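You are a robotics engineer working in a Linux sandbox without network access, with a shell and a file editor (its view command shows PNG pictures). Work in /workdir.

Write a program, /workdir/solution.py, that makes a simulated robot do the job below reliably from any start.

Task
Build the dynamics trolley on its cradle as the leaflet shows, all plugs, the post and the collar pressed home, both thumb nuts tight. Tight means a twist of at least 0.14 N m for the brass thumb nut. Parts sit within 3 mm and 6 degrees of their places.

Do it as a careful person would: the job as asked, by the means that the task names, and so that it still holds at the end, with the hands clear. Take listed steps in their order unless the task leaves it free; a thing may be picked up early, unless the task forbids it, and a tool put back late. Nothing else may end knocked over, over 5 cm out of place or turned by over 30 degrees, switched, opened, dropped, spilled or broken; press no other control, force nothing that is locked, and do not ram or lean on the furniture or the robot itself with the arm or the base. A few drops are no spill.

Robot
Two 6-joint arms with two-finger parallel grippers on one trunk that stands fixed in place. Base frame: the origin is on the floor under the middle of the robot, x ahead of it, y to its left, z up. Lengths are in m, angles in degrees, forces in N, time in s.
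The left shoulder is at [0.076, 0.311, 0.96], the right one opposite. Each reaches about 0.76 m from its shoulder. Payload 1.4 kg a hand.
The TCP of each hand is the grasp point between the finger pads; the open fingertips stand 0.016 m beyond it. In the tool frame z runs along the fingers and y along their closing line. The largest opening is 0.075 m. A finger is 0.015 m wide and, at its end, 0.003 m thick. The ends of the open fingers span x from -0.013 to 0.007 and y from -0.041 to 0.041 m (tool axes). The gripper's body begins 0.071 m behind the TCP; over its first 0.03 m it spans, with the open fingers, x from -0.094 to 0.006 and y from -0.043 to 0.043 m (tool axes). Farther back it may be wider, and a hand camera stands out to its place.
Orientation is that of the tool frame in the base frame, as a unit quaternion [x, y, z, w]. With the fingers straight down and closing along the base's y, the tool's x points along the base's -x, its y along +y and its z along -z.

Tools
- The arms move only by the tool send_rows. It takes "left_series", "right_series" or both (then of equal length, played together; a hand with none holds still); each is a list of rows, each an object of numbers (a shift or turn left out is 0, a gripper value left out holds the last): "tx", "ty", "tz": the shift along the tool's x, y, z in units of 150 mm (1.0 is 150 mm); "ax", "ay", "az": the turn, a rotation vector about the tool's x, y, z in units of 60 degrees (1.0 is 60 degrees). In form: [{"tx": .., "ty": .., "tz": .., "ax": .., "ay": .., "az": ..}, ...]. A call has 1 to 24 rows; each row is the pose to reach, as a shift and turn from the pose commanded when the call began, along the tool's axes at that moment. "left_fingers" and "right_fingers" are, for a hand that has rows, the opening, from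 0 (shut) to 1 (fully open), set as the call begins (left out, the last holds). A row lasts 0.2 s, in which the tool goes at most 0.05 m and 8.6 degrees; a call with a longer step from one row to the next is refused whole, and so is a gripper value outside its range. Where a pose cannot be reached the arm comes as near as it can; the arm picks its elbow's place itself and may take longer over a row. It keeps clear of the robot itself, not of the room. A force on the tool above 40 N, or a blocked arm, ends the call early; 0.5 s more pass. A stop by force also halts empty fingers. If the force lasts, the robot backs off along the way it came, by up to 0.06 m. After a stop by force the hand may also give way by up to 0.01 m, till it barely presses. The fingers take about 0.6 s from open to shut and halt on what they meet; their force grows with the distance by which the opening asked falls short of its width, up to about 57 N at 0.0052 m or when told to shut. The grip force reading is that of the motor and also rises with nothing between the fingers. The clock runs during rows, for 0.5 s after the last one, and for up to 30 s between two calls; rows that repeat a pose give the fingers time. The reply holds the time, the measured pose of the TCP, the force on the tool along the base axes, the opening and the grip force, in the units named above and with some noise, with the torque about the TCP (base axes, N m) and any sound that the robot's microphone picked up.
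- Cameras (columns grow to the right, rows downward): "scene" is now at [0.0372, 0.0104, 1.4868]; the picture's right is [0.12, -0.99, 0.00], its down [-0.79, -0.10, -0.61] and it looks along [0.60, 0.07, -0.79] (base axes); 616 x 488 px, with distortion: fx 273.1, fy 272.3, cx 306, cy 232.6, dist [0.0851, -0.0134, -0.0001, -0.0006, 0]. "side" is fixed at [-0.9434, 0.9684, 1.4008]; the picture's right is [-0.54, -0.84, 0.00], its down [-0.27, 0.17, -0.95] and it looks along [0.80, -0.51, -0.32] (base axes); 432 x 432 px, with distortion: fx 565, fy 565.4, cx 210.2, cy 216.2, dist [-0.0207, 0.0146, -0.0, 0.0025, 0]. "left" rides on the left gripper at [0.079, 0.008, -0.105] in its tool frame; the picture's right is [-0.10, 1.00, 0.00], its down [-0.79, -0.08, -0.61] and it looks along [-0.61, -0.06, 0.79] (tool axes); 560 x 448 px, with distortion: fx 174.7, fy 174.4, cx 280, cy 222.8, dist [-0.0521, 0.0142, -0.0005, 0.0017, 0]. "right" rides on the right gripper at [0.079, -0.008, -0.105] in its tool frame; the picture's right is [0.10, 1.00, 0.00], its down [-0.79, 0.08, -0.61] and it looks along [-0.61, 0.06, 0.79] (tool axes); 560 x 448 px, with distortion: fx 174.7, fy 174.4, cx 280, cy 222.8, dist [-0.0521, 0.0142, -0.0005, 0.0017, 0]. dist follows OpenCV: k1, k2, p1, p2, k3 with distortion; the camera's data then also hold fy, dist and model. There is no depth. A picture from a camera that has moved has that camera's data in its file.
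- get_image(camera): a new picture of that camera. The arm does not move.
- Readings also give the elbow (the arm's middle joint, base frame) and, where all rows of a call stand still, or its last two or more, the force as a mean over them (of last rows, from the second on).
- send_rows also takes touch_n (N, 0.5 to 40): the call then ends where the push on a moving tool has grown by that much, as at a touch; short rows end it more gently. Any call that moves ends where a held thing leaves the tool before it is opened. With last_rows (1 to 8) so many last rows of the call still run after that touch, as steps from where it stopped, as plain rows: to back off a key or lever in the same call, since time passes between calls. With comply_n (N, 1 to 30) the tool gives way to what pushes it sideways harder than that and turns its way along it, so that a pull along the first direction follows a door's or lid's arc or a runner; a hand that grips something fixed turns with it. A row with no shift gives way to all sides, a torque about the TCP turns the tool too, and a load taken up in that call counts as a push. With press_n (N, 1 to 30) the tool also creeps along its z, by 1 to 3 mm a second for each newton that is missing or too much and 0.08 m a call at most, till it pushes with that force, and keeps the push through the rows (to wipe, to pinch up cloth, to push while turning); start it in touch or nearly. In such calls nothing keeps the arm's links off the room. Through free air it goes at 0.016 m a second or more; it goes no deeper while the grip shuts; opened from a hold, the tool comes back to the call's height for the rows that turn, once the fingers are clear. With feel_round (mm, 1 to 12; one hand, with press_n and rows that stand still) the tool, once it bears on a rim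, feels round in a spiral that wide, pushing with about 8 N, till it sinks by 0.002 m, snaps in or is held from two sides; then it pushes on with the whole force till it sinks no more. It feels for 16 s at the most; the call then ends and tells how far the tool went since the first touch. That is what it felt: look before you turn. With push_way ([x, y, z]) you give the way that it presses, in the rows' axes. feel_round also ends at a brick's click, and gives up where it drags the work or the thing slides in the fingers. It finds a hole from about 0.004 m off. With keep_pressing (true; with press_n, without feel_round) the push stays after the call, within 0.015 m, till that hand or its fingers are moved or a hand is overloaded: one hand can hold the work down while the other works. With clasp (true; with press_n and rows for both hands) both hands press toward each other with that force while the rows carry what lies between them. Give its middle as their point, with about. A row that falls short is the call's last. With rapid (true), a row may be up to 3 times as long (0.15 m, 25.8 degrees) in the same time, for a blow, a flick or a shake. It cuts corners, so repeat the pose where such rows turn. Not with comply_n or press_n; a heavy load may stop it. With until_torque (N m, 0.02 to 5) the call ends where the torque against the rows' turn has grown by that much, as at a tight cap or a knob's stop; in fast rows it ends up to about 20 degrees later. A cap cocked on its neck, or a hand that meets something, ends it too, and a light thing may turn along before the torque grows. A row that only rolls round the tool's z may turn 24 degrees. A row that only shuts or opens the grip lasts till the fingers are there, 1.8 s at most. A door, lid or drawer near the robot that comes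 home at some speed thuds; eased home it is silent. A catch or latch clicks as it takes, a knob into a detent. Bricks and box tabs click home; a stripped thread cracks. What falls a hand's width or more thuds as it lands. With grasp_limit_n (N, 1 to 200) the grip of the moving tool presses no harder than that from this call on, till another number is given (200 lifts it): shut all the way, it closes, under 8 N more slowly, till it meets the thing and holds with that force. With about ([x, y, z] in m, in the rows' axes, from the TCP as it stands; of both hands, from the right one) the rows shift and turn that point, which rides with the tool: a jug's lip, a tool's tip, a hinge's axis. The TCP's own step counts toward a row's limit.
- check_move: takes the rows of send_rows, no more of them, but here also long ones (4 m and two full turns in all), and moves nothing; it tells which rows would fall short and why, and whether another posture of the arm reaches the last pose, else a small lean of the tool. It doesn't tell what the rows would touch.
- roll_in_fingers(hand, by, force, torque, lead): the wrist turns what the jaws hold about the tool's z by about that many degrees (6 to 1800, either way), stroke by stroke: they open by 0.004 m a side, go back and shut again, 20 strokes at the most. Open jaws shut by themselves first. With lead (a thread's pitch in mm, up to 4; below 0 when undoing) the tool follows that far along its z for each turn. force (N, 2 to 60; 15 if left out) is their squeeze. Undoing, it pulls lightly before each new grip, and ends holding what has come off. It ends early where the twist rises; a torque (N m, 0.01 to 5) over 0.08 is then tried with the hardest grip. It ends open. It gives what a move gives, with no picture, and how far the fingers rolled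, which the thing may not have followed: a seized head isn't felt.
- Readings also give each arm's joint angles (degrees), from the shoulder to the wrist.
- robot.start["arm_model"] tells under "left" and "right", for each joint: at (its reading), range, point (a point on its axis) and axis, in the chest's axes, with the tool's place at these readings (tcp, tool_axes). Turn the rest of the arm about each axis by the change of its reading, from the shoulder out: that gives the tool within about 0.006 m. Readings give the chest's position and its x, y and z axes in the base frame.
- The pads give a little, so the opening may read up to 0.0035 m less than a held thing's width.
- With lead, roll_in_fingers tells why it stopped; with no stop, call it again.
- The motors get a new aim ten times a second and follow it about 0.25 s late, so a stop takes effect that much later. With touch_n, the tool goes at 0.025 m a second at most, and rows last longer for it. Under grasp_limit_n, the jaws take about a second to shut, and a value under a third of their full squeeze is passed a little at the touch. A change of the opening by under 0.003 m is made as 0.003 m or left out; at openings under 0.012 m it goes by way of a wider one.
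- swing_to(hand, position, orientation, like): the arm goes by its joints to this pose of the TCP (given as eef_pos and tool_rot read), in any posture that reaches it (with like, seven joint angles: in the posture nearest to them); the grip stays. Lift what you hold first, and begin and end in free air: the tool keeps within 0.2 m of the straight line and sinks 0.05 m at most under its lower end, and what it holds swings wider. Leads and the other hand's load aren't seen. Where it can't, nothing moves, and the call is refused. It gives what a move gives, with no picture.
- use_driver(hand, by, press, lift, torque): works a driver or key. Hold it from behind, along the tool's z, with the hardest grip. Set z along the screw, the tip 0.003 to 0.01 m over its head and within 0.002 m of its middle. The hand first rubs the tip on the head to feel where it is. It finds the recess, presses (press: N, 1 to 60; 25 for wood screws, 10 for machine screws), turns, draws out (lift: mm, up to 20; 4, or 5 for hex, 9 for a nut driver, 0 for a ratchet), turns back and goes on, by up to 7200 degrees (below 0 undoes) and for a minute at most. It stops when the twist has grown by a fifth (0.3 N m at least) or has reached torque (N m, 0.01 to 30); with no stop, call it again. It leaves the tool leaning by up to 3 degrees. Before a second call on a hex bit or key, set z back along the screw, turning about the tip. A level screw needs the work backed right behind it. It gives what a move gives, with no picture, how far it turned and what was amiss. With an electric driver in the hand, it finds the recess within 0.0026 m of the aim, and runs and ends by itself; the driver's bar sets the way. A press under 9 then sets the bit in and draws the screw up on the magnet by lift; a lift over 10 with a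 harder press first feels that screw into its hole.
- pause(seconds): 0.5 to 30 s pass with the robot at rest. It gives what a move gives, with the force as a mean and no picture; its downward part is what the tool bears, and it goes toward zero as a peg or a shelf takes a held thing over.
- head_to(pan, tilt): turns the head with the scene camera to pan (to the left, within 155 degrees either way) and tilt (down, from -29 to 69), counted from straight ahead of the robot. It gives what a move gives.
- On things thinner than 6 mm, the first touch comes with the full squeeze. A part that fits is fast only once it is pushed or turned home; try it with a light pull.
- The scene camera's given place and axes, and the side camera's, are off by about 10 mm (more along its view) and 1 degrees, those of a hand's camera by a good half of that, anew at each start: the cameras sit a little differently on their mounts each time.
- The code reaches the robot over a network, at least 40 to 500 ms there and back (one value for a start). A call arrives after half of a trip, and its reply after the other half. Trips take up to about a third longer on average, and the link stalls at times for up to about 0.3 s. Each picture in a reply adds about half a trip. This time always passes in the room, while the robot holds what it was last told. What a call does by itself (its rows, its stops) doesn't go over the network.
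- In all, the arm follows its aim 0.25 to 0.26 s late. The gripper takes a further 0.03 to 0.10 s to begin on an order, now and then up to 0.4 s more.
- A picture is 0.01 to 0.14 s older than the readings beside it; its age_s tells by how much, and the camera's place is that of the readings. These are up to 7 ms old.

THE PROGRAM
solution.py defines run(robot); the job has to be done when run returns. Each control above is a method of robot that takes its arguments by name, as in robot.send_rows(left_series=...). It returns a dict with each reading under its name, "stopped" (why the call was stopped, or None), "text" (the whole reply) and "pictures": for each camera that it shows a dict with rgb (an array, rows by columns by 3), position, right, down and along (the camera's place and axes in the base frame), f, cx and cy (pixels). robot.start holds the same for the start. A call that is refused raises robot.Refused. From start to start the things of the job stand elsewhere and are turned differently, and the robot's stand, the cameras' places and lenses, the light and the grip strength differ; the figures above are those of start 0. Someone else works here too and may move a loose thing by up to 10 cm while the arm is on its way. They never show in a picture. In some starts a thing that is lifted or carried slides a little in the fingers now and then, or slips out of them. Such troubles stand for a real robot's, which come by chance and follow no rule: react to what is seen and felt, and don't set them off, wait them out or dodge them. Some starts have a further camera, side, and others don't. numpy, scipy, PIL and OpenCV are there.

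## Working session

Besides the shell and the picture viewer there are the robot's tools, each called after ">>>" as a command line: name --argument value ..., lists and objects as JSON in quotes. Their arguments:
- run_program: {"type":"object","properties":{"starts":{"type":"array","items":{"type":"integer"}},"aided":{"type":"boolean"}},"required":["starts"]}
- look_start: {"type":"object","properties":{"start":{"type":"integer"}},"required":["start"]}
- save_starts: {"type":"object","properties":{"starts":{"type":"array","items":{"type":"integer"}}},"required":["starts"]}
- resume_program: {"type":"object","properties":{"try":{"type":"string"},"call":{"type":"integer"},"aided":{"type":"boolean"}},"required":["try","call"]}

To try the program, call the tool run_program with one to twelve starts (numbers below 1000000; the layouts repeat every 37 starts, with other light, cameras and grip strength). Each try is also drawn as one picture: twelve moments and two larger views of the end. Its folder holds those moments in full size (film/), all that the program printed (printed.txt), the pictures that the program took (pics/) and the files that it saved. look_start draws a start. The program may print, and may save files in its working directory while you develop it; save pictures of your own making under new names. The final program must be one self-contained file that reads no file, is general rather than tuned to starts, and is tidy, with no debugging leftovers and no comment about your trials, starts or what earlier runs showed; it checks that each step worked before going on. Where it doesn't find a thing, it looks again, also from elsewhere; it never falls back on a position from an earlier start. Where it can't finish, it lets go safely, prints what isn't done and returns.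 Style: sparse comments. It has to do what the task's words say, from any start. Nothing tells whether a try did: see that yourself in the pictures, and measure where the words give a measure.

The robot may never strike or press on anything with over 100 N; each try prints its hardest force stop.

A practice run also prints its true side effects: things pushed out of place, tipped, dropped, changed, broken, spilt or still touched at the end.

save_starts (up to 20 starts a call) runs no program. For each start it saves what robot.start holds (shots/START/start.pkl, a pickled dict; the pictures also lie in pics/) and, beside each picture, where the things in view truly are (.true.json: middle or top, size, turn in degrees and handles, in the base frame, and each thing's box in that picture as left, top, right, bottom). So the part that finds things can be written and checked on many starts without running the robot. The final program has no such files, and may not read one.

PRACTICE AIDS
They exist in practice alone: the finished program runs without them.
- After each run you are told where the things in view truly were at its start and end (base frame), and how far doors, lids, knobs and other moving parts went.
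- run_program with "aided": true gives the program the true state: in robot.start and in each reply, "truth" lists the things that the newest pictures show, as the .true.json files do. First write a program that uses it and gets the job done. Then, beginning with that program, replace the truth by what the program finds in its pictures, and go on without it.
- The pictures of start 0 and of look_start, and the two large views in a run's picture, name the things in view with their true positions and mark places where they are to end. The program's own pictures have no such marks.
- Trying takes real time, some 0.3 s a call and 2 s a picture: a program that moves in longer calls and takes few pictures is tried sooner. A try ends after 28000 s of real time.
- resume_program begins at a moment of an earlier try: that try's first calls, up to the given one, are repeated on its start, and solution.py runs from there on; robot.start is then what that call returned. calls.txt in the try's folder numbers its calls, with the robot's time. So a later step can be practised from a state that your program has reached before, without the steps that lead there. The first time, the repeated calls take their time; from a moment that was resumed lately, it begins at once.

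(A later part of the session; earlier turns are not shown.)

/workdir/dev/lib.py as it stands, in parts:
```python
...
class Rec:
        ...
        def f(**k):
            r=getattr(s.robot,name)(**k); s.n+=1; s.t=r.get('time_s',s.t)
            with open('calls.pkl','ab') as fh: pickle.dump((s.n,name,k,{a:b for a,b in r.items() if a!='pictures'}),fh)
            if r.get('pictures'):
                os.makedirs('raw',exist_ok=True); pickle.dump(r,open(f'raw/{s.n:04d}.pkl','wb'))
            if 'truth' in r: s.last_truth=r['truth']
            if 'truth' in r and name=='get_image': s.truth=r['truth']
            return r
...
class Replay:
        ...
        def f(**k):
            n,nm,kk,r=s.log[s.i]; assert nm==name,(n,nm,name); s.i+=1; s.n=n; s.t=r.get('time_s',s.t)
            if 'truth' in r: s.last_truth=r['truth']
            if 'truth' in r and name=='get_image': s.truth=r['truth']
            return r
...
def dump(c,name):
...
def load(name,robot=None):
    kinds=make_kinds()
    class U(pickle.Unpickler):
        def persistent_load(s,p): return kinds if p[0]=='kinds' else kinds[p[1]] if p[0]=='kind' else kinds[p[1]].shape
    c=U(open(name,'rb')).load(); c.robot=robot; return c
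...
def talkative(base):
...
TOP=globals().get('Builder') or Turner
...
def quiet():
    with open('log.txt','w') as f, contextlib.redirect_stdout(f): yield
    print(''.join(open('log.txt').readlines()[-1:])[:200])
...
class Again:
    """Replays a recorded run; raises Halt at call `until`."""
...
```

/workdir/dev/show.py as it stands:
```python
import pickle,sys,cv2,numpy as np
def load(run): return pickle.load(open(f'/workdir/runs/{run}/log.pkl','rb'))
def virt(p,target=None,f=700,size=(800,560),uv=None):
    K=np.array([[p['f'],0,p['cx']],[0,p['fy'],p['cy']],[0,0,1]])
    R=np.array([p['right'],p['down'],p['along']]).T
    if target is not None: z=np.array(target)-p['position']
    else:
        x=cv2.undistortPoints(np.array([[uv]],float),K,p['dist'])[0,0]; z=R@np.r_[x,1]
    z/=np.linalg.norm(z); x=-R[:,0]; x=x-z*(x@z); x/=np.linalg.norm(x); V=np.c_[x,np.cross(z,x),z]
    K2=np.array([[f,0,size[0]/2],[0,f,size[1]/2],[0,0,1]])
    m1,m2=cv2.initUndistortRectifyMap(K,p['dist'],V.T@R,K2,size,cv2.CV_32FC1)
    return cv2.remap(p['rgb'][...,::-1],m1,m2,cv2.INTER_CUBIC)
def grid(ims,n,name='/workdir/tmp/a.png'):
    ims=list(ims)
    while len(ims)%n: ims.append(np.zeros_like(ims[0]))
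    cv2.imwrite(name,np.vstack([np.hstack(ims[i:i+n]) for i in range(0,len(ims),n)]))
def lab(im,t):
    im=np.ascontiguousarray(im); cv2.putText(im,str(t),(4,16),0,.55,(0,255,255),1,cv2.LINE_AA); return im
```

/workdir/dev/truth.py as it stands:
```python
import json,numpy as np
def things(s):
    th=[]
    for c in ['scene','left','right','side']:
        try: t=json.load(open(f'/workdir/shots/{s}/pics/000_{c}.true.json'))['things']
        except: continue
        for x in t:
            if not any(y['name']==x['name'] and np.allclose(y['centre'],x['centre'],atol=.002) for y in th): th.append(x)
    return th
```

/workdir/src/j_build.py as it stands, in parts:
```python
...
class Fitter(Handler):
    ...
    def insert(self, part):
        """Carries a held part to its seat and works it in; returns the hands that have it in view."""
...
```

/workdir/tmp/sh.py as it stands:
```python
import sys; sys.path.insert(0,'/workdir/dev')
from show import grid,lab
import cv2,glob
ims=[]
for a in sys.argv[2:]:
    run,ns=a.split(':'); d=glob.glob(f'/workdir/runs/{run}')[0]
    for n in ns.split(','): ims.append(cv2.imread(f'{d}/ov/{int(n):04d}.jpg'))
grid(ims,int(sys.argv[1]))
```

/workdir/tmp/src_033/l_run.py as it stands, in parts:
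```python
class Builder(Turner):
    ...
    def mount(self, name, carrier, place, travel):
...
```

```bash
cd /workdir && for d in runs/028_start* runs/033_start*; do echo == $d; awk '/DONE 9 nut/{f=1} /DONE 10 post/{f=0} f' $d/log.txt | grep -E "PLAN|locate|ENTER|TROUBLE|HOME|closed" | cut -c1-150 | head -14; done 2>/dev/null
```

```text
== runs/028_start38
#970 1656s PLAN post 1.0 [('r', 11, 10)] 2s
#981 1674s   closed 10.8/11.2 [-0.0 -0.4 -0.5][0.1 -0.1 0.3]
#990 1693s   locate rl 0.53 moved [-0.4 -0.1 0.0][0.0 0.3 -0.2] T[-1.8 0.2 0.2]/1 
#993 1696s   locate rl 0.40 moved [-0.4 -1.1 0.2][4.1 -2.3 0.2] T[0.1 1.5 0.1]/1 
#1017 1722s ENTER post True [-3.0 1.1 3.7]4 T[-2.1 0.8 5.4]/2 F[2 0 10] lean 9
#1022 1734s HOME post True [-1.4 0.3 0.6]4 T[-2.1 0.8 1.4]/2 F[-2 -2 -1]
== runs/028_start39
#850 1795s PLAN post 4.4 [('r', 11, 50)] 1s
#857 1813s   closed 10.9/11.2 [0.5 0.1 -0.3][0.1 0.1 -0.0]
#866 1837s   locate rl 0.41 moved [0.3 -0.4 0.1][-0.6 0.1 -0.5] T[-1.8 0.6 -0.7]/1 
#869 1843s   locate rl 0.46 moved [0.1 -0.0 -0.2][0.3 0.1 -0.3] T[-1.4 0.8 -0.8]/1 
#877 1858s ENTER post True [-2.1 -1.1 1.7]1 T[-1.6 0.6 5.5]/1 F[-1 0 7] lean 50
#882 1875s HOME post True [-0.9 0.9 -0.0]0 T[-1.6 0.6 0.5]/1 F[-1 -0 0]
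== runs/028_start41
#1191 2271s PLAN post 1.0 [('r', 11, 10)] 1s
#1199 2290s   closed 10.8/11.2 [0.7 -0.2 0.7][0.0 0.3 0.1]
#1208 2312s   locate rl 0.51 moved [0.5 0.1 -0.3][-0.4 -0.0 0.2] T[-2.4 -0.1 0.2]/1 
#1211 2318s   locate rl 0.37 moved [-0.2 -0.0 -0.1][0.2 0.2 0.0] T[-2.4 0.1 -0.0]/1 
#1232 2350s ENTER post True [-1.5 1.0 4.4]1 T[-2.9 -0.1 5.0]/1 F[-1 -1 8] lean 9
#1237 2365s HOME post True [-0.2 0.9 0.7]1 T[-2.9 -0.1 1.0]/1 F[-4 -3 -2]
== runs/028_start42
#1808 3195s PLAN post 1.4 [('r', 11, 19)] 1s
#1816 3213s   closed 10.9/11.2 [1.3 -1.1 -0.3][0.1 -0.4 -0.0]
#1825 3236s   locate rl 0.31 moved [-0.4 -0.0 -0.2][-0.1 0.7 0.5] T[-2.7 4.8 0.4]/1 
#1828 3241s   locate rl 0.28 moved [-0.3 -0.3 0.4][-0.5 0.4 -0.0] T[-2.1 4.8 1.0]/2 
#1848 3271s ENTER post False [-0.1 -0.5 8.3]2 T[-1.3 3.9 13.3]/2 F[-0 -0 11] lean 20
#1864 3295s ENTER post False [-0.5 -1.7 8.4]3 T[-0.3 3.9 13.3]/3 F[-5 -2 9] lean 20
#1882 3322s ENTER post False [-0.9 -1.2 8.1]1 T[-0.3 3.9 13.3]/2 F[1 -1 10] lean 21
#1889 3332s ENTER post True [-0.2 -0.9 -0.4]2 T[-3.3 4.9 5.3]/1 F[-1 -1 8] lean 20
#1894 3349s HOME post True [1.0 -1.7 -2.1]1 T[-3.3 3.9 1.3]/1 F[-0 1 0]
== runs/028_start43
== runs/028_start44
#1709 2649s PLAN post 1.7 [('r', 11, 20)] 1s
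#1720 2669s   closed 10.8/11.2 [0.5 0.8 1.1][-0.0 0.0 -0.0]
#1729 2689s   locate rl 0.28 moved [0.1 0.3 0.8][0.9 1.0 0.1] T[-2.5 -4.6 -0.9]/1 
#1732 2692s   locate rl 0.38 moved [0.2 -0.4 0.1][-1.4 -0.5 0.3] T[-2.5 -3.9 0.1]/0 
#1748 2713s ENTER post True [-1.5 -0.5 1.9]2 T[-1.7 -6.0 4.2]/1 F[1 2 8] lean 19
#1753 2725s HOME post True [0.1 -2.6 -2.0]2 T[-1.7 -6.0 0.2]/1 F[-2 -1 -2]
== runs/028_start46
== runs/028_start54
#935 1528s PLAN post 3.8 [('r', 11, 39)] 2s
#945 1543s   closed 11.0/11.2 [0.8 -1.6 0.6][0.1 -0.1 -0.0]
#955 1565s   locate rl 0.29 moved [3.0 2.4 -1.0][0.7 -0.1 -1.2] T[-3.5 -3.3 1.4]/1 
#958 1569s   locate rl 0.30 moved [0.1 0.2 -0.1][-0.0 0.5 -0.2] T[-3.3 -3.2 2.0]/1 
#970 1582s ENTER post False [-3.2 1.0 9.2]1 T[-4.8 -2.2 13.2]/1 F[-1 -0 9] lean 40
#986 1599s ENTER post False [-2.2 0.1 9.3]1 T[-2.8 -4.2 13.2]/2 F[1 0 10] lean 40
#1003 1616s ENTER post False [-3.1 0.1 9.3]1 T[-6.8 -4.2 13.2]/0 F[-2 -2 10] lean 40
#1022 1640s ENTER post False [-2.2 -0.9 9.4]1 T[-3.8 -3.2 13.2]/1 F[-1 -1 10] lean 40
#1026 1644s   locate rl 0.30 moved [-0.5 -0.4 2.6][-0.5 0.6 0.5] T[-3.8 -3.2 -0.9]/1 
#1042 1665s ENTER post False [-2.5 0.6 10.3]1 T[-3.8 -3.3 13.2]/2 F[1 1 13] lean 41
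#1056 1683s ENTER post False [-1.2 -0.4 10.7]1 T[-1.8 -3.3 13.2]/2 F[-0 -2 12] lean 41
#1071 1704s ENTER post False [-1.4 0.8 10.9]2 T[-3.8 -4.3 14.2]/2 F[1 -0 9] lean 41
#1089 1726s ENTER post False [-2.7 0.8 11.4]1 T[-6.8 -4.3 13.2]/1 F[1 2 13] lean 41
#1093 1730s   locate rl 0.28 moved [-0.3 -0.3 -2.4][0.2 0.1 -0.1] T[-4.1 -3.4 1.8]/1 
== runs/028_start57
#1251 2185s PLAN post 2.8 [('r', 11, 30)] 1s
#1258 2201s   closed 10.9/11.2 [-0.7 -0.4 -0.2][0.0 0.1 -0.1]
#1267 2220s   locate rl 0.51 moved [-0.0 -0.1 0.1][0.6 -0.3 -0.6] T[-3.8 -2.7 -0.6]/1 
#1270 2224s   locate rl 0.56 moved [-0.6 0.0 -0.1][-0.0 1.1 -0.1] T[-3.7 -3.2 -0.6]/1 
#1283 2243s ENTER post True [-3.1 1.7 2.0]2 T[-3.4 -3.4 4.2]/0 F[-2 -2 6] lean 30
#1288 2256s HOME post True [-0.6 0.6 0.7]2 T[-2.4 -3.4 -0.8]/0 F[-0 -0 -1]
== runs/028_start63
#941 1587s PLAN post 1.1 [('r', 11, 10)] 2s
#952 1604s   closed 10.6/11.2 [-0.7 -0.8 0.0][-0.1 -0.5 0.1]
#961 1623s   locate rl 0.26 moved [0.1 -0.2 0.7][-1.0 0.0 -0.2] T[-0.2 -0.8 0.3]/1 
#964 1626s   locate rl 0.25 moved [-0.2 -0.3 -0.4][-0.4 -0.2 -0.1] T[-0.2 -0.3 -0.1]/1 
#982 1646s ENTER post True [-1.7 0.7 2.5]1 T[0.5 -1.0 5.1]/1 F[-2 -2 8] lean 11
#987 1659s HOME post True [1.1 -0.3 -0.8]1 T[0.5 -1.0 1.1]/1 F[2 2 0]
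== runs/028_start67
#1093 1735s PLAN post 5.4 [('r', 11, 50)] 2s
#1103 1754s   closed 11.0/11.2 [0.1 -0.4 0.2][0.1 -0.1 0.1]
#1113 1780s   locate rl 0.56 moved [-0.1 0.1 0.1][-0.5 0.6 -0.4] T[-4.2 0.2 -0.3]/1 
#1116 1784s   locate rl 0.64 moved [0.0 -0.3 -0.2][-0.1 -0.0 -0.2] T[-4.1 0.4 0.1]/1 
#1128 1800s ENTER post True [-4.2 1.7 2.2]1 T[-3.7 0.8 4.6]/1 F[1 2 9] lean 51
#1133 1813s HOME post True [-0.3 2.5 0.6]0 T[-3.7 0.8 0.6]/1 F[-6 -4 -2]
== runs/028_start70
#1211 2072s PLAN post 3.0 [('r', 11, 40)] 401s
== runs/033_start113
#1030 1689s PLAN post 4.3 [('r', 11, 49)] 1s
#1038 1703s   closed 10.8/11.2 [0.1 0.6 0.3][0.0 -0.1 -0.1]
#1047 1722s   locate rl 0.57 moved [0.7 -0.6 0.4][0.4 1.1 -0.2] T[-2.9 0.9 0.3]/0 
#1050 1726s   locate rl 0.46 moved [-0.3 0.2 -0.2][0.1 0.3 0.1] T[-3.6 0.6 -0.3]/0 
#1076 1754s ENTER post True [-2.1 0.7 1.7]1 T[-3.5 1.9 5.0]/2 F[3 2 9] lean 48
#1081 1767s HOME post True [-1.4 1.2 0.9]1 T[-3.5 1.9 1.0]/2 F[-5 -3 -2]
== runs/033_start117
#1078 1859s PLAN post 3.1 [('r', 11, 39)] 1s
#1085 1873s   closed 10.7/11.2 [0.4 0.1 0.0][0.2 -0.0 -0.2]
#1094 1891s   locate rl 0.49 moved [0.2 0.0 -0.1][1.0 0.5 0.5] T[0.5 0.1 -0.5]/0 
#1097 1895s   locate rl 0.55 moved [-0.0 0.2 0.2][0.1 0.2 1.1] T[0.4 -0.2 -0.3]/0 
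#1119 1920s ENTER post True [-2.7 0.3 2.7]1 T[-0.5 -0.3 4.4]/1 F[0 -0 8] lean 39
#1124 1932s HOME post True [0.1 0.0 1.0]1 T[-0.5 -0.3 0.4]/1 F[-0 1 -1]
== runs/033_start120
#1027 2127s PLAN post 3.0 [('r', 11, 40)] 1s
#1036 2146s   closed 10.6/11.2 [-0.4 -1.1 -0.3][-0.2 -0.0 -0.0]
#1045 2166s   locate rl 0.51 moved [-1.0 -0.9 0.7][0.9 0.2 -0.8] T[-0.8 -4.1 -0.3]/1 
#1048 2170s   locate rl 0.48 moved [-0.0 0.1 0.0][-0.8 0.0 -0.5] T[-0.8 -3.9 0.3]/1 
#1074 2207s ENTER post True [-1.3 -0.0 1.5]2 T[-1.3 -3.0 4.6]/1 F[2 2 8] lean 38
#1079 2221s HOME post True [-0.6 0.2 0.4]2 T[-1.3 -3.0 0.6]/2 F[-3 -2 -0]
== runs/033_start125
#1178 2387s PLAN post 4.2 [('r', 11, 50)] 1s
#1188 2409s   closed 11.1/11.2 [-0.7 -0.8 -0.6][0.2 -0.4 -0.0]
#1198 2436s   locate rl 0.53 moved [-0.9 -2.0 -0.5][5.8 0.0 0.1] T[1.6 3.6 0.3]/1 
#1201 2442s   locate rl 0.44 moved [0.1 0.4 0.3][-0.3 0.1 -0.3] T[1.4 3.7 -0.6]/6 
#1225 2478s ENTER post True [-1.8 0.8 5.2]1 T[1.8 4.5 7.4]/6 F[-0 0 10] lean 44
#1234 2498s   locate r 0.43 moved [0.3 1.4 0.1][0.2 -0.2 0.1] T[0.5 2.9 0.0]/6 
#1234 2498s HOME post False [1.3 1.4 7.3]0 T[1.8 4.4 7.4]/6 F[-4 -3 2]
#1237 2503s   locate r 0.41 moved [0.5 0.4 -0.3][1.8 -0.5 -0.1] T[-1.1 1.8 0.3]/2 
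#1257 2545s   locate l 0.30 moved [-0.1 1.8 -7.0][-1.8 -2.8 0.0] T[-2.4 -2.9 3.3]/2 
#1257 2545s TROUBLE Trouble the post is not home confirm568<fit121
#1264 2562s PLAN post 2.6 [('l', 11, 37)] 0s
#1275 2586s   closed 10.8/11.2 [-1.1 -5.6 -0.5][1.0 -0.0 0.2]
#1278 2592s TROUBLE Trouble the left arm is held up follow149<travel204<insert296<bring54<fit119
#1288 2613s PLAN post 2.8 [('l', 11, 37)] 0s
== runs/033_start126
== runs/033_start132
#1564 2430s PLAN post 3.0 [('r', 11, 39)] 1s
#1573 2448s   closed 10.6/11.2 [-1.2 -0.7 0.1][-0.4 -0.4 0.2]
#1582 2466s   locate rl 0.55 moved [-0.8 0.4 -0.1][1.7 1.0 -0.2] T[-6.8 0.3 0.2]/0 
#1585 2469s   locate rl 0.59 moved [0.0 0.2 -0.1][-0.3 -0.1 -0.3] T[-6.3 0.2 0.4]/1 
#1611 2499s ENTER post False [-6.5 2.7 10.4]1 T[-11.6 3.7 14.0]/2 F[-2 -0 10] lean 39
#1634 2526s ENTER post False [-5.3 2.3 10.6]1 T[-11.6 2.7 14.0]/1 F[2 1 13] lean 39
#1660 2555s ENTER post True [-3.5 -1.2 3.0]2 T[-7.6 0.7 6.0]/3 F[-1 -0 8] lean 39
#1667 2570s HOME post True [-1.5 -0.4 -0.5]2 T[-6.6 -0.3 1.0]/2 F[3 1 3]
== runs/033_start141
#1085 2281s PLAN post 5.8 [('r', 11, 60)] 2s
#1095 2303s   closed 11.1/11.2 [1.4 -2.5 0.1][0.4 0.1 -0.6]
#1104 2326s   locate rl 0.52 moved [-9.4 -11.0 3.2][-16.9 14.7 0.7] T[4.7 6.2 -2.9]/3 
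#1107 2335s   locate rl 0.39 moved [6.4 7.2 1.2][4.5 -3.9 -0.7] T[0.1 -1.3 -0.8]/22 
#1126 2366s ENTER post False [-1.5 0.7 8.8]1 T[-0.4 1.5 12.0]/16 F[0 0 8] lean 76
#1150 2401s ENTER post False [-5.2 5.8 9.3]0 T[-6.4 5.5 12.0]/16 F[-0 -0 10] lean 77
#1171 2431s ENTER post False [-0.7 1.6 9.4]0 T[-0.4 3.5 12.0]/16 F[0 0 9] lean 77
#1191 2461s ENTER post False [-2.0 1.9 9.5]1 T[-1.4 3.5 12.0]/16 F[0 0 9] lean 76
#1195 2465s   locate rl 0.27 moved [-0.1 0.1 -4.4][1.5 -0.9 -0.2] T[-0.1 -0.7 4.3]/15 
#1206 2484s ENTER post True [-2.7 -0.6 3.2]1 T[-0.5 -0.5 12.0]/14 F[-2 -1 10] lean 74
#1211 2496s   locate r 0.58 moved [-2.8 -3.3 2.4][2.6 -3.0 0.0] T[3.6 4.6 2.0]/14 
#1211 2496s TROUBLE Trouble the post has come out of its seat press_home489<insert302<bring54<fit119
#1214 2502s PLAN post 4.7 [('r', 11, 74)] 0s
#1219 2511s   locate rl 0.38 moved [5.3 6.4 1.8][7.0 -5.6 -0.4] T[0.3 0.9 -0.1]/9 
== runs/033_start144
#1219 1943s PLAN post 2.7 [('r', 11, 30)] 1s
#1230 1960s   closed 10.8/11.2 [-0.5 0.2 -0.3][0.3 -0.6 -0.2]
#1239 1979s   locate rl 0.54 moved [-0.5 -0.4 0.7][0.6 0.1 -0.3] T[-2.9 0.4 -0.8]/1 
#1242 1983s   locate rl 0.36 moved [-0.2 -0.2 -0.3][-0.7 0.7 0.0] T[-2.0 0.7 -0.0]/1 
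#1270 2013s ENTER post False [-6.0 4.9 11.2]2 T[-7.3 5.8 12.6]/1 F[-4 -1 9] lean 29
#1290 2034s ENTER post False [-7.1 8.2 11.2]1 T[-9.3 8.8 12.6]/1 F[-0 0 11] lean 31
#1321 2067s ENTER post True [-0.6 -0.5 2.8]0 T[-3.3 0.8 4.6]/1 F[4 3 11] lean 31
#1326 2081s HOME post True [0.3 0.9 1.3]0 T[-2.3 0.8 0.6]/1 F[2 2 0]
```

```bash
cd /workdir && cat tmp/mv.py | head -30; cat tmp/r1.py; python3 tmp/sh.py 4 033_start141:1103,1104,1106,1107,1218,1219 033_start132:1581,1582 033_start144:1238,1239 033_start120:1044,1045
```

```text
import sys,re,glob,numpy as np
for f in sorted(sum((glob.glob(f'/workdir/runs/{r}_*/log.txt') for r in sys.argv[1:]),[])):
    part=''; prev=''; n=0; out=[]
    for l in open(f):
        m=re.search(r'PLAN (.*?) [\d.inf]+ \[',l)
        if m: part=m[1]; prev=''
        if 'HOME' in l and 'True' in l.split('[')[0]: part=''
        m=re.search(r'^#(\d+).*locate (\w+) ([\d.-]+) moved \[(.*?)\]\[(.*?)\] (T\S*.*)',l)
        if m and part:
            n+=1; d=np.array(m[4].split(),float); a=np.array(m[5].split(),float)
            if np.linalg.norm(d)>3.2 or np.linalg.norm(a[:2] if part in('nut','wheel set','post','collar','brass mass','red mass') else a)>6: out.append(f"   #{m[1]} {part} {m[3]} d{np.linalg.norm(d):.0f} a[{m[5]}] {m[6].strip()}")
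    print(f.split('/')[3],n); print('\n'.join(out[:9]))
import sys; sys.path.insert(0,'/workdir/dev')
from lib import *
Dev=talkative(TOP)
r=Again(sys.argv[1],0,int(sys.argv[2])); c=Dev(r)
with quiet():
  try:
    c.persist('survey',lambda a:c.survey()); c.say('surveyed')
    m=c.current=[p for p in c.parts if p.name=='brass mass'][1]
    m.carrier,m.place,m.travel=c.chassis,at(60,0,90),10
    c.persist('mass',lambda a:(c.grasp(m,c.plan(m)[1][0]),c.set_down(m)))
    card=c.current=[p for p in c.parts if p.name=='card'][0]
    card.carrier,card.place,card.travel=c.chassis,at(-90,0,65+11+15.4),16.4
    c.lean(card)
    c.persist('card',lambda a:c.pick_up(card,.5*a)); c.say('PICKED',c.true(card))
    c.persist('pass',lambda a:c.pass_card(card,.5*a)); c.say('PASSED',c.true(card))
  except Again.Halt: dump(c,f'/workdir/tmp/st_{sys.argv[1]}_{r.n}.pkl')
```

View /workdir/tmp/a.png

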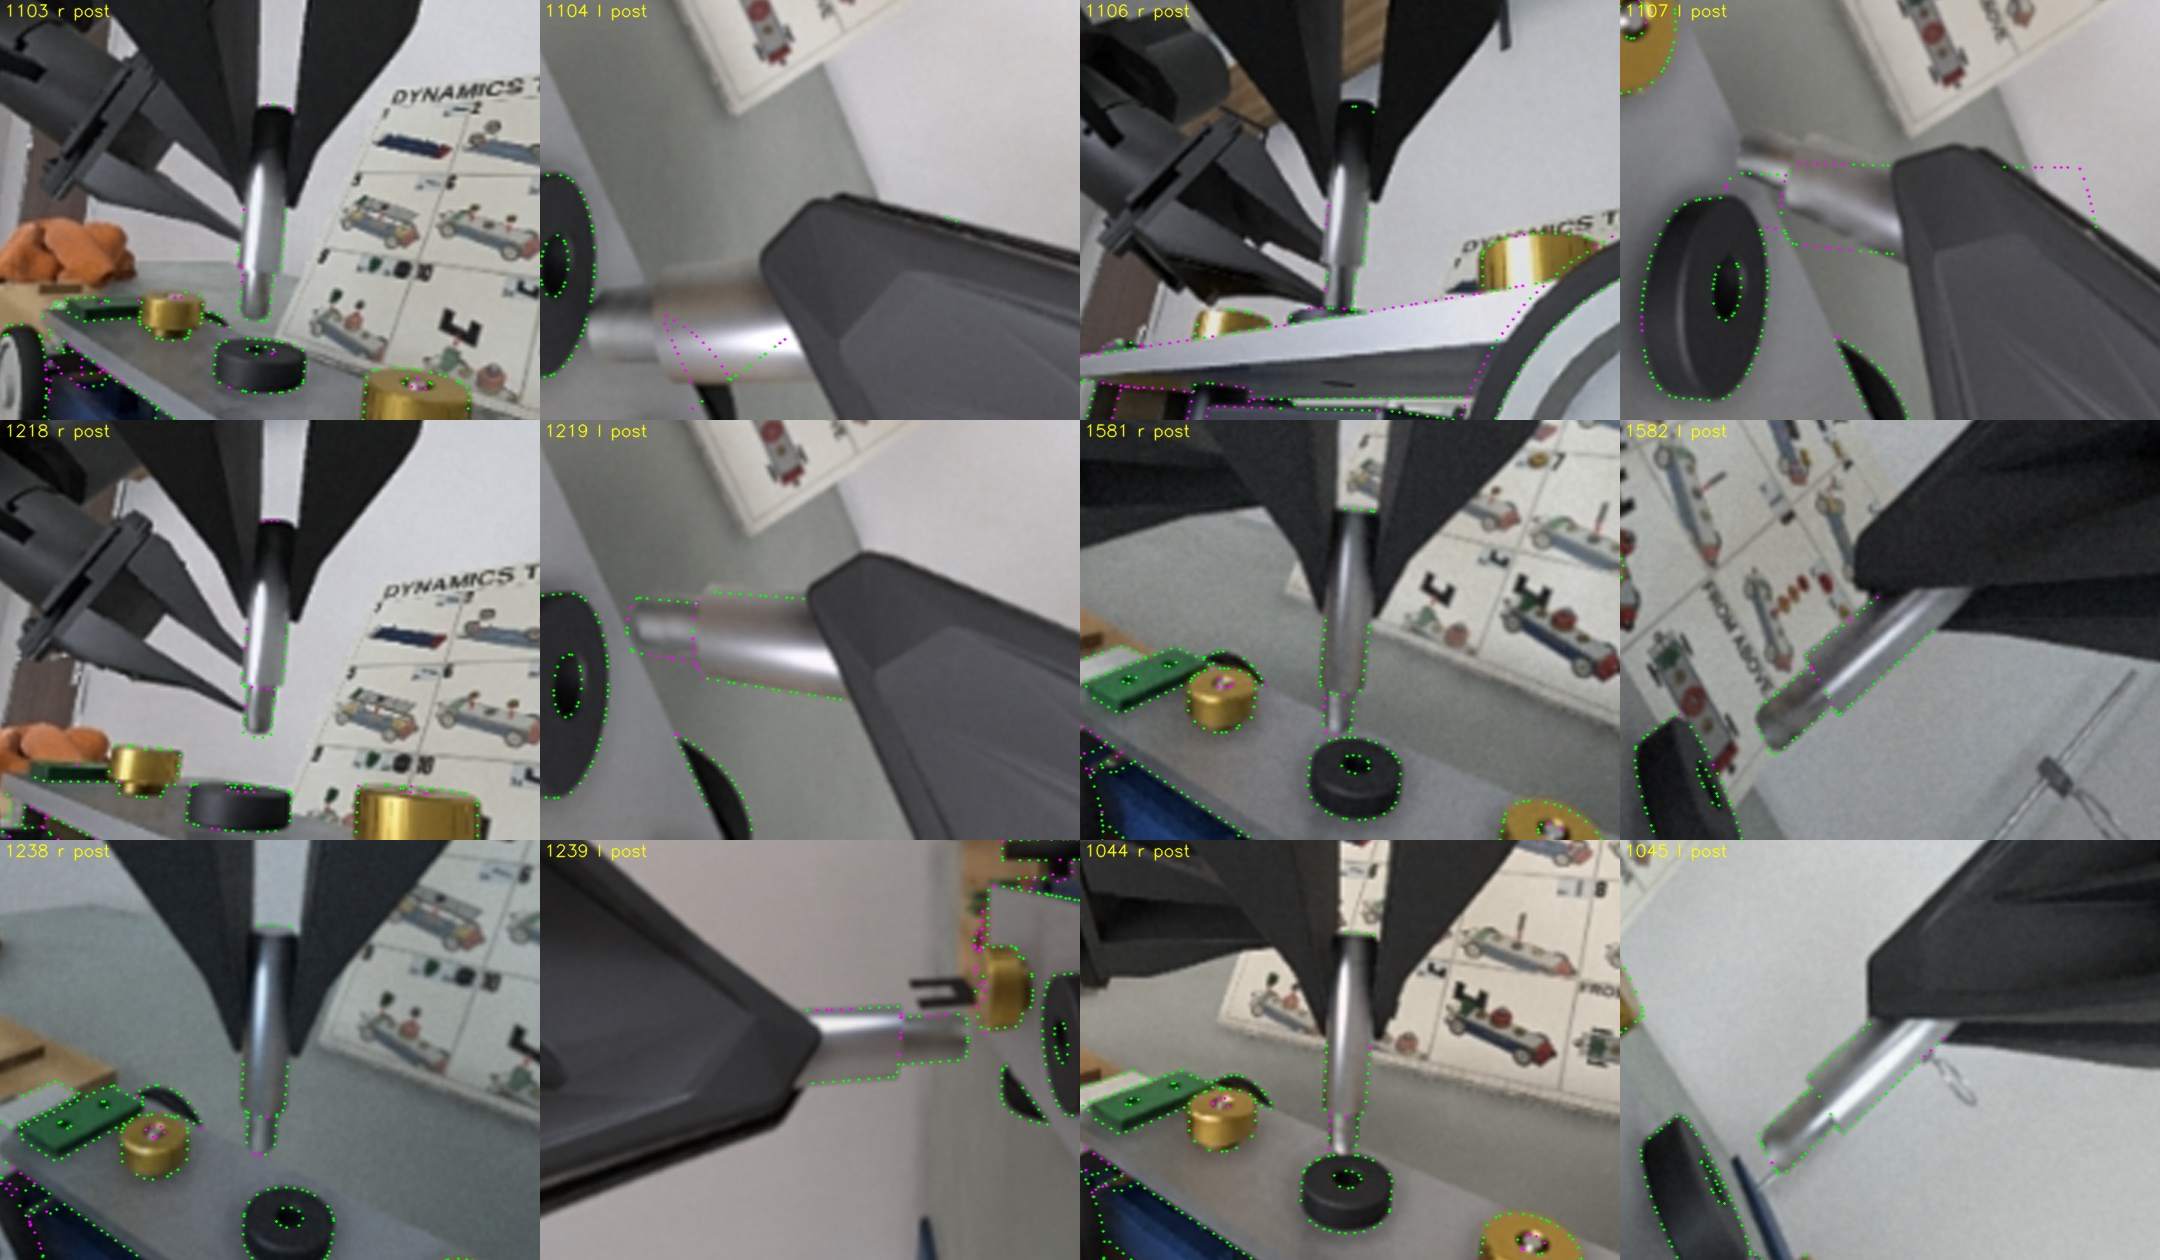

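```bash
cd /workdir && python3 tmp/mv.py 027 028 033
```

```text
027_start0 69
   #105 ballast 0.48 d6 a[-5.8 0.5 -0.5] T[-2.6 -1.0 -1.4]/4
   #310 tow eye 0.86 d6 a[-0.4 -4.0 2.2] T?
   #546 tow eye 0.48 d2 a[0.8 -9.3 -0.3] T?
027_start1 32
   #224 keeper 0.66 d6 a[-0.6 -0.1 0.8] T[-2.6 -0.4 1.1]/1
027_start14 2

027_start16 42

027_start2 34
   #181 ballast 0.40 d2 a[8.9 0.9 0.4] T[-1.8 -0.7 -1.1]/6
   #339 tow eye 0.82 d5 a[0.2 3.0 -0.4] T?
   #375 tow eye 0.66 d7 a[0.6 -2.0 -0.8] T?
027_start21 91
   #230 keeper 0.47 d1 a[7.0 -0.2 -0.9] T[-4.2 0.0 0.1]/6
027_start23 50
   #244 keeper 0.64 d6 a[1.2 1.3 -0.7] T[0.9 -1.5 0.1]/2
   #319 tow eye 0.47 d3 a[0.9 -17.6 1.0] T?
   #345 tow eye 0.47 d3 a[0.0 23.8 0.5] T?
   #776 nut 0.58 d12 a[55.4 32.7 -0.3] T[0.1 -0.4 -1.7]/1
   #812 nut 0.57 d7 a[17.9 6.2 -1.8] T[0.2 -2.4 -6.1]/58
027_start26 24

027_start30 40
   #419 keeper 0.60 d3 a[0.4 -1.8 0.8] T[-2.9 -2.9 0.9]/3
   #528 tow eye 0.59 d8 a[22.3 -1.8 -0.2] T?
   #534 tow eye 0.56 d8 a[-25.2 1.5 0.9] T?
   #537 tow eye 0.44 d30 a[-42.0 0.1 0.5] T?
027_start33 47
   #239 ballast 0.50 d4 a[0.6 1.7 -0.2] T[-0.9 0.8 0.4]/2
   #820 nut 0.65 d1 a[5.5 -4.7 0.6] T[-1.6 -0.0 0.1]/1
   #1102 post 0.41 d4 a[-1.6 -1.1 -0.2] T[-5.1 -0.9 5.6]/9
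   #1131 post 0.44 d6 a[0.0 2.7 -0.4] T[-2.6 -1.2 9.4]/8
   #1159 post 0.60 d6 a[0.1 -7.8 1.2] T[-1.1 -3.6 1.9]/9
   #1190 post 0.38 d2 a[5.1 -5.9 -0.1] T[-2.5 1.3 8.7]/1
027_start6 40
   #107 ballast 0.88 d6 a[-6.6 -0.3 -1.0] T[-3.4 -3.0 -0.3]/42
   #632 nut 0.46 d4 a[-0.3 -0.9 1.1] T[-2.1 -2.2 -0.6]/2
027_start9 63
   #251 keeper 0.61 d5 a[1.4 6.0 2.0] T[-2.7 -3.8 1.3]/9
   #369 tow eye 0.57 d1 a[-8.9 -0.5 -2.4] T?
028_start38 41

028_start39 33

028_start41 53

028_start42 74
   #2040 brass mass 0.59 d4 a[-0.6 2.4 -3.7] T[-3.7 4.7 1.7]/2
   #2581 card 0.61 d4 a[-1.1 -2.8 -4.1] T[-6.7 7.8 -7.8]/65
   #2641 card 0.55 d3 a[-0.9 -0.3 -0.6] T[-3.6 4.3 -0.3]/71
028_start43 35
   #619 tow eye 0.79 d4 a[0.7 -1.5 -0.2] T?
028_start44 84
   #389 keeper 0.66 d5 a[0.8 1.2 -1.4] T[-1.7 -2.3 0.1]/2
   #829 tow eye 0.55 d2 a[0.6 -6.6 -0.5] T?
   #975 tow eye 0.52 d1 a[0.2 -6.9 -0.1] T?
   #1089 tow eye 0.48 d1 a[0.7 -6.9 -0.2] T?
   #1120 tow eye 0.67 d2 a[-0.6 7.6 0.6] T?
028_start46 49
   #454 keeper 0.65 d5 a[-0.7 -0.2 -0.8] T[-7.5 0.4 11.1]/179
   #657 tow eye 0.49 d7 a[-9.5 -0.6 0.8] T?
   #678 tow eye 0.61 d3 a[8.7 -2.2 -0.3] T?
028_start54 50
   #400 tow eye 0.67 d2 a[-0.7 7.0 -0.2] T?
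   #955 post 0.29 d4 a[0.7 -0.1 -1.2] T[-3.5 -3.3 1.4]/1
   #1166 post 0.47 d4 a[-0.0 0.1 -0.1] T[-1.0 -0.4 0.8]/2
   #1469 card 0.70 d9 a[-1.1 -8.6 0.9] T[1.4 1.5 -3.7]/86
028_start57 69
   #205 ballast 0.62 d3 a[-4.8 -10.4 -2.3] T[-4.3 -2.1 0.5]/11
   #582 tow eye 0.54 d4 a[-0.7 -0.7 -0.3] T?
   #2069 card 0.46 d11 a[-1.7 -4.4 0.1] T[0.0 -12.7 -7.5]/21
   #2084 card 0.53 d6 a[0.3 4.9 -1.0] T[-0.1 -8.3 -7.8]/22
028_start63 55

028_start67 62
   #193 keeper 0.66 d4 a[-15.2 -0.4 -1.1] T[-2.9 -0.9 1.2]/1
   #261 keeper 0.54 d3 a[16.2 -0.6 -0.1] T[-5.1 -0.5 -0.2]/16
   #517 tow eye 0.48 d3 a[-0.2 -0.9 0.0] T?
   #1503 card 0.65 d7 a[-1.8 -8.4 -1.8] T[14.3 11.5 -11.8]/70
   #1506 card 0.74 d1 a[0.3 -6.1 0.2] T[17.5 10.7 -13.4]/70
   #1604 card 0.15 d2 a[-2.8 7.2 -1.3] T[-82.8 88.7 -169.2]/90
   #1648 card 0.41 d29 a[2.8 51.0 6.7] T[-14.7 -2.7 12.1]/73
   #1651 card 0.36 d6 a[0.3 5.4 0.5] T[-12.2 -3.5 3.2]/72
028_start70 34
   #60 wheel set 0.68 d4 a[1.9 -0.3 -8.5] T[0.4 -1.0 0.4]/149
   #299 keeper 0.64 d4 a[0.5 3.2 0.5] T[-2.3 -2.6 0.0]/3
   #503 tow eye 0.53 d7 a[-12.0 0.5 0.3] T?
033_start113 52

033_start117 46

033_start120 57
   #387 tow eye 0.50 d3 a[0.2 -0.8 0.3] T?
   #422 tow eye 0.48 d2 a[6.9 -2.5 -3.3] T?
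   #533 deck 0.48 d1 a[-0.0 0.3 6.1] T[-1.7 -4.6 -0.0]/1
033_start125 39
   #1257 post 0.30 d7 a[-1.8 -2.8 0.0] T[-2.4 -2.9 3.3]/2
   #1308 post 0.26 d4 a[1.3 -1.8 -5.9] T[-2.5 0.8 0.5]/14
033_start126 26
   #245 ballast 0.69 d3 a[-3.9 -0.0 -0.7] T[-3.4 -2.8 -1.0]/4
033_start132 49
   #903 tow eye 0.48 d1 a[6.0 2.3 -2.9] T?
033_start141 64
   #175 keeper 0.59 d3 a[-3.3 -0.1 1.1] T[-3.4 -2.6 -0.0]/1
   #1104 post 0.52 d15 a[-16.9 14.7 0.7] T[4.7 6.2 -2.9]/3
   #1107 post 0.39 d10 a[4.5 -3.9 -0.7] T[0.1 -1.3 -0.8]/22
   #1195 post 0.27 d4 a[1.5 -0.9 -0.2] T[-0.1 -0.7 4.3]/15
   #1211 post 0.58 d5 a[2.6 -3.0 0.0] T[3.6 4.6 2.0]/14
   #1219 post 0.38 d9 a[7.0 -5.6 -0.4] T[0.3 0.9 -0.1]/9
033_start144 52
   #748 deck 0.34 d3 a[-7.2 -0.0 1.2] T[-3.9 1.3 -2.7]/1
   #751 deck 0.49 d3 a[7.3 0.0 -0.5] T[-3.5 1.0 -0.2]/7
```

```bash
cd /workdir && awk '/DONE 13 red/{f=1} /DONE 14 clip/{f=0} f' runs/033_start113/log.txt | cut -c1-170 | tail -28; echo; for s in 113 120 132 141 144 117; do echo == $s; grep -E "CENTRE|CARD|HOME clip|REVIEW clip" runs/033_start$s/log.txt | cut -c1-170; done;  for s in 38 41 42 44 54 57; do echo == $s; grep -E "HOME card|HOME clip|REVIEW c" runs/028_start$s/log.txt | cut -c1-170; done
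```

```text
#1263 2039s   look r board 0.79 clip 0.75
#1268 2045s   closed 29.2/29.6 [-0.2 0.6 0.0][-0.1 -0.2 0.0]
#1269 2045s   look r board 0.77 clip 0.64
#1274 2058s   locate rl 0.71 moved [0.6 -0.2 -0.0][1.7 -0.6 1.0] T[-2.7 -0.6 0.1]/19 
#1278 2062s   locate rl 0.68 moved [-0.0 -0.1 0.0][0.1 0.0 -0.2] T[-2.9 0.5 0.1]/19 
#1285 2071s   settle 1.43 in 4
#1286 2072s   closed 19.1/19.2 [2.2 1.4 -1.0][-0.2 0.2 0.1]
#1287 2072s   look r clip 0.60 clip 0.60
#1288 2072s   look l clip 0.74 clip 0.74
#1292 2076s   locate lr 0.67 moved [-0.1 -0.2 -0.0][-0.4 1.1 -0.2] T[-2.7 0.1 0.0]/19 
#1298 2090s   locate lr 0.67 moved [-0.0 -0.1 -0.2][0.6 -0.5 0.3] T[-4.0 0.3 1.0]/0 
#1301 2093s   locate lr 0.65 moved [0.0 0.1 0.0][-0.2 -0.2 0.0] T[-3.7 0.7 0.2]/1 
#1307 2101s   ready [1.0 -0.9 14.7]1 T[-3.3 0.2 14.6]/1 F[2 -1 -1]
#1308 2102s   sunk [-0.3 -0.2 8.1]0 T[-3.3 1.2 8.6]/0 F[-2 -0 3]
#1326 2120s   swept 18 [-1.3 -0.4 8.1]1 T[-4.3 0.2 9.6]/1 F[-2 -1 2]
#1328 2122s   gauge 6.6 [-2.4 -1.2 3.4]1 T[-4.3 0.2 7.6]/1 F[1 -0 7]
#1328 2122s ENTER clip True [-2.4 -1.2 3.4]1 T[-4.3 0.2 7.6]/1 F[1 -0 7] lean 59
#1331 2130s   press [0 -0 -11] [-5.6 -2.0 -2.5]1 T[-5.3 0.2 4.6]/1 F[-0 0 15] [-0 0 15]
#1332 2132s   press [0 -0 -15] [-8.9 -0.4 -10.4]2 T[-5.3 0.2 1.6]/3 F[-0 -0 20] [-0 -0 20]
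#1333 2133s   press [5 -1 -19] [-10.6 -0.8 -16.4]2 T[-5.3 0.2 1.6]/3 F[-4 1 24] [-4 1 24]
#1336 2136s   locate l 0.47 moved [0.1 1.3 0.4][-0.4 -0.0 -0.1] T[-3.0 -0.1 1.0]/3 
#1336 2136s HOME clip False [-2.2 0.4 0.5]1 T[-5.3 0.2 1.6]/3 F[-3 2 1]
#1339 2140s   look l cradle 0.59
#1339 2140s   locate l 0.77 moved [0.2 0.2 0.0][0.2 -0.5 -0.3] T[-2.0 -0.0 0.9]/3 
#1339 2140s REVIEW clip 0.77 [-2.4 0.5 0.6]1 T[-4.4 0.4 1.4]/3
#1339 2140s POKE clip
#1341 2146s   look l cradle 0.62 clip 0.83
#1346 2153s    TEXT heard: snap [-4.4 1.0 2.4]

== 113
#1336 2136s HOME clip False [-2.2 0.4 0.5]1 T[-5.3 0.2 1.6]/3 F[-3 2 1]
#1339 2140s REVIEW clip 0.77 [-2.4 0.5 0.6]1 T[-4.4 0.4 1.4]/3
#1584 2508s CENTRE [-2.9 -1.1 5.6]2 T[-4.0 0.7 6.1]/1 F[-8 -1 1] R[0.0 0.0 37.0] tilt 1 yaw -89.0/91.0
#1586 2508s CENTRED [-0.4 0.4 5.8]2 T[-3.8 0.7 6.0]/1 F[-8 -1 1] R[0.0 0.0 37.0] tilt 1 yaw -89.0/91.0
#1590 2513s CARD [0.0 0.0 0.0]0 T[-4.9 0.5 0.9]/5 R[-2.0 0.0 32.0] tilt 5 yaw -89.0/91.0
== 120
#1572 3073s HOME clip True [-0.2 -0.2 1.1]1 T[-1.7 -3.1 0.3]/1 F[3 -1 2]
#1698 3319s CENTRE [-1.0 -0.6 0.3]1 T[-2.1 -4.1 1.1]/1 F[0 -0 -0] R[0.0 -1.0 33.0] tilt 1 yaw 90.0/-90.0
#1700 3319s CENTRED [-0.1 -0.9 0.6]0 T[-2.1 -4.2 1.1]/1 F[0 -0 -0] R[0.0 -1.0 33.0] tilt 1 yaw 90.0/-90.0
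#1704 3325s CARD [0.0 0.0 0.0]0 T[-1.6 -4.3 1.0]/1 R[0.0 -1.0 33.0] tilt 1 yaw 90.0/-90.0
== 132
#1924 2946s HOME clip False [-0.2 -0.9 2.1]3 T[-9.2 1.0 2.8]/4 F[3 2 1]
#1927 2950s REVIEW clip 0.75 [-0.3 -0.7 1.7]1 T[-8.2 0.8 2.6]/4
#2137 3308s CENTRE [0.9 0.4 0.7]1 T[-8.8 0.9 2.2]/1 F[6 -0 2] R[0.0 0.0 33.0] tilt 1 yaw 91.0/-90.0
#2139 3308s CENTRED [0.3 0.7 0.6]0 T[-8.8 0.8 2.2]/1 F[6 -0 2] R[0.0 0.0 33.0] tilt 1 yaw 91.0/-90.0
#2143 3313s CARD [0.0 0.0 0.0]0 T[-9.0 0.8 2.2]/0 R[0.0 0.0 33.0] tilt 0 yaw 90.0/-90.0
== 141
#1500 3035s HOME clip True [-1.7 -1.4 1.0]1 T[-1.2 -0.9 0.9]/2 F[-0 -0 -0]
#1746 3542s CENTRE [0.5 -0.8 -0.8]0 T[0.0 -0.3 0.5]/3 F[0 1 0] R[-1.0 -1.0 32.0] tilt 3 yaw 90.0/-89.0
#1748 3542s CENTRED [1.2 0.3 0.5]0 T[0.0 -0.4 0.6]/3 F[0 1 0] R[-1.0 -1.0 32.0] tilt 3 yaw 90.0/-89.0
#1752 3549s CARD [0.0 0.0 0.0]0 T[0.5 -1.1 0.6]/3 R[-1.0 -1.0 32.0] tilt 3 yaw 90.0/-89.0
== 144
#1501 2367s HOME clip True [-2.0 2.8 2.0]1 T[-2.8 1.4 0.5]/0 F[-5 -4 -1]
#1626 2565s CENTRE [-1.0 -0.7 0.6]1 T[-3.7 0.1 1.4]/2 F[0 1 0] R[0.0 0.0 33.0] tilt 2 yaw 91.0/-90.0
#1637 2573s CENTRED [-0.4 -1.1 2.6]1 T[-3.6 -0.1 3.5]/2 F[6 0 -2] R[0.0 0.0 35.0] tilt 2 yaw 91.0/-90.0
#1641 2577s CARD [0.0 0.0 0.0]0 T[-3.3 -0.4 0.4]/0 R[0.0 -1.0 32.0] tilt 0 yaw 90.0/-90.0
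== 117
#1348 2263s HOME clip True [0.2 -1.2 3.3]1 T[-1.8 1.1 0.2]/1 F[2 4 1]
#1488 2475s CENTRE [-1.0 0.9 0.4]0 T[-0.6 1.5 1.0]/1 F[-2 0 0] R[0.0 1.0 33.0] tilt 1 yaw -89.0/-89.0
#1496 2480s CENTRED [0.4 1.0 1.7]0 T[-0.7 1.4 1.9]/1 F[3 1 -2] R[0.0 2.0 34.0] tilt 1 yaw -89.0/-89.0
#1500 2485s CARD [0.0 0.0 0.0]0 T[-0.2 0.1 1.0]/0 R[0.0 1.0 33.0] tilt 0 yaw -89.0/-89.0
== 38
#1245 2172s HOME clip True [0.1 -1.2 0.2]2 T[-1.6 -1.6 1.6]/2 F[-5 -4 -2]
#1324 2318s HOME card True [1.2 -0.0 -0.4]1 T[-2.3 -0.9 0.9]/1 F[2 1 1]
#1328 2321s REVIEW card 0.64 [0.4 0.4 0.1]2 T[-2.1 -0.1 1.0]/2
== 41
#1387 2681s HOME clip True [-0.1 -0.1 0.6]1 T[-1.7 0.7 0.6]/0 F[-2 -1 0]
#1919 3599s HOME card True [0.5 0.2 0.2]0 T[-3.2 0.8 0.4]/1 F[0 -0 -0]
#1923 3603s REVIEW card 0.61 [0.1 0.4 0.4]0 T[-2.5 0.8 0.3]/0
== 42
#2229 3944s HOME clip True [0.6 -2.7 -0.5]2 T[-2.1 4.6 1.3]/1 F[-4 -2 -2]
#2664 4664s HOME card True [0.6 -3.0 0.1]1 T[-2.1 2.8 0.9]/1 F[0 0 0]
#2668 4668s REVIEW card 0.61 [0.2 -1.3 0.6]1 T[-1.9 3.2 0.9]/0
== 44
#1965 3070s HOME clip True [0.6 -2.0 -0.8]1 T[-2.5 -4.4 0.3]/0 F[0 0 -1]
#2983 4487s HOME card True [1.3 2.3 0.3]0 T[-5.6 -2.1 -0.2]/0 F[-1 -0 -0]
#2987 4491s REVIEW card 0.78 [0.1 2.5 0.3]0 T[-4.6 -1.9 -0.1]/0
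== 54
#1359 2227s HOME clip True [0.2 -0.1 0.3]2 T[-1.0 -1.2 1.3]/2 F[-2 0 2]
#1649 2649s HOME card True [-0.1 1.4 -0.1]1 T[-1.7 0.7 0.4]/2 F[1 -0 -1]
#1653 2652s REVIEW card 0.80 [1.5 3.5 0.0]1 T[-0.8 1.5 0.4]/2
== 57
#1886 3205s HOME clip True [-0.0 -0.2 1.5]1 T[-3.2 -2.0 1.8]/3 F[-2 -2 -1]
#2127 3575s HOME card True [-2.7 3.1 -0.1]1 T[-2.6 -2.2 1.1]/2 F[3 1 0]
#2131 3578s REVIEW card 0.83 [0.3 -0.1 0.6]2 T[-3.4 -1.9 1.3]/4
```

```bash
cd /workdir; ls runs/033_start113/*.pkl runs/033_start125/*.pkl | tr '\n' ' '; cat > tmp/r2.py <<'EOF'
"""r2.py RUN_startS UNTIL: replays from the last state before UNTIL, dumps the state at UNTIL"""
import sys; sys.path.insert(0,'/workdir/dev')
from lib import *
Dev=talkative(TOP)
run,until=sys.argv[1],int(sys.argv[2])
d=f'/workdir/runs/{run}'
n=max(k for k in (int(f.split('/s')[-1][:-4]) for f in glob.glob(d+'/s[0-9]*.pkl')) if k<until)
r=Again(run,n,until); c=load(f'{d}/s{n}.pkl',r)
k=sum(p.seated for p in c.parts)
os.makedirs('/workdir/tmp/rp',exist_ok=True); os.chdir('/workdir/tmp/rp')
with quiet():
  try:
    for k in range(k,17): c.mount(*STEPS[k])
  except Again.Halt: dump(c,f'/workdir/tmp/st_{run}_{r.n}.pkl'); print('dumped',r.n)
EOF
cd tmp; export SRC=/workdir/tmp/src_033 OMP_NUM_THREADS=1; (python3 r2.py 033_start125 1237 & python3 r2.py 033_start113 1336; wait); ls st_033*
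```

```text
runs/033_start113/calls.pkl runs/033_start113/s1030.pkl runs/033_start113/s1083.pkl runs/033_start113/s1126.pkl runs/033_start113/s1180.pkl runs/033_start113/s1258.pkl runs/033_start113/s1350.pkl runs/033_start113/s1428.pkl runs/033_start113/s151.pkl runs/033_start113/s1592.pkl runs/033_start113/s18.pkl runs/033_start113/s203.pkl runs/033_start113/s283.pkl runs/033_start113/s334.pkl runs/033_start113/s479.pkl runs/033_start113/s530.pkl runs/033_start113/s58.pkl runs/033_start113/s585.pkl runs/033_start113/s774.pkl runs/033_start113/start.pkl runs/033_start125/calls.pkl runs/033_start125/s1178.pkl runs/033_start125/s128.pkl runs/033_start125/s18.pkl runs/033_start125/s220.pkl runs/033_start125/s268.pkl runs/033_start125/s371.pkl runs/033_start125/s494.pkl runs/033_start125/s543.pkl runs/033_start125/s673.pkl runs/033_start125/s75.pkl runs/033_start125/s910.pkl runs/033_start125/start.pkl runs/033_start125/x1456.pkl dumped 1237

dumped 1336

st_033_start113_1336.pkl
st_033_start125_1237.pkl
```

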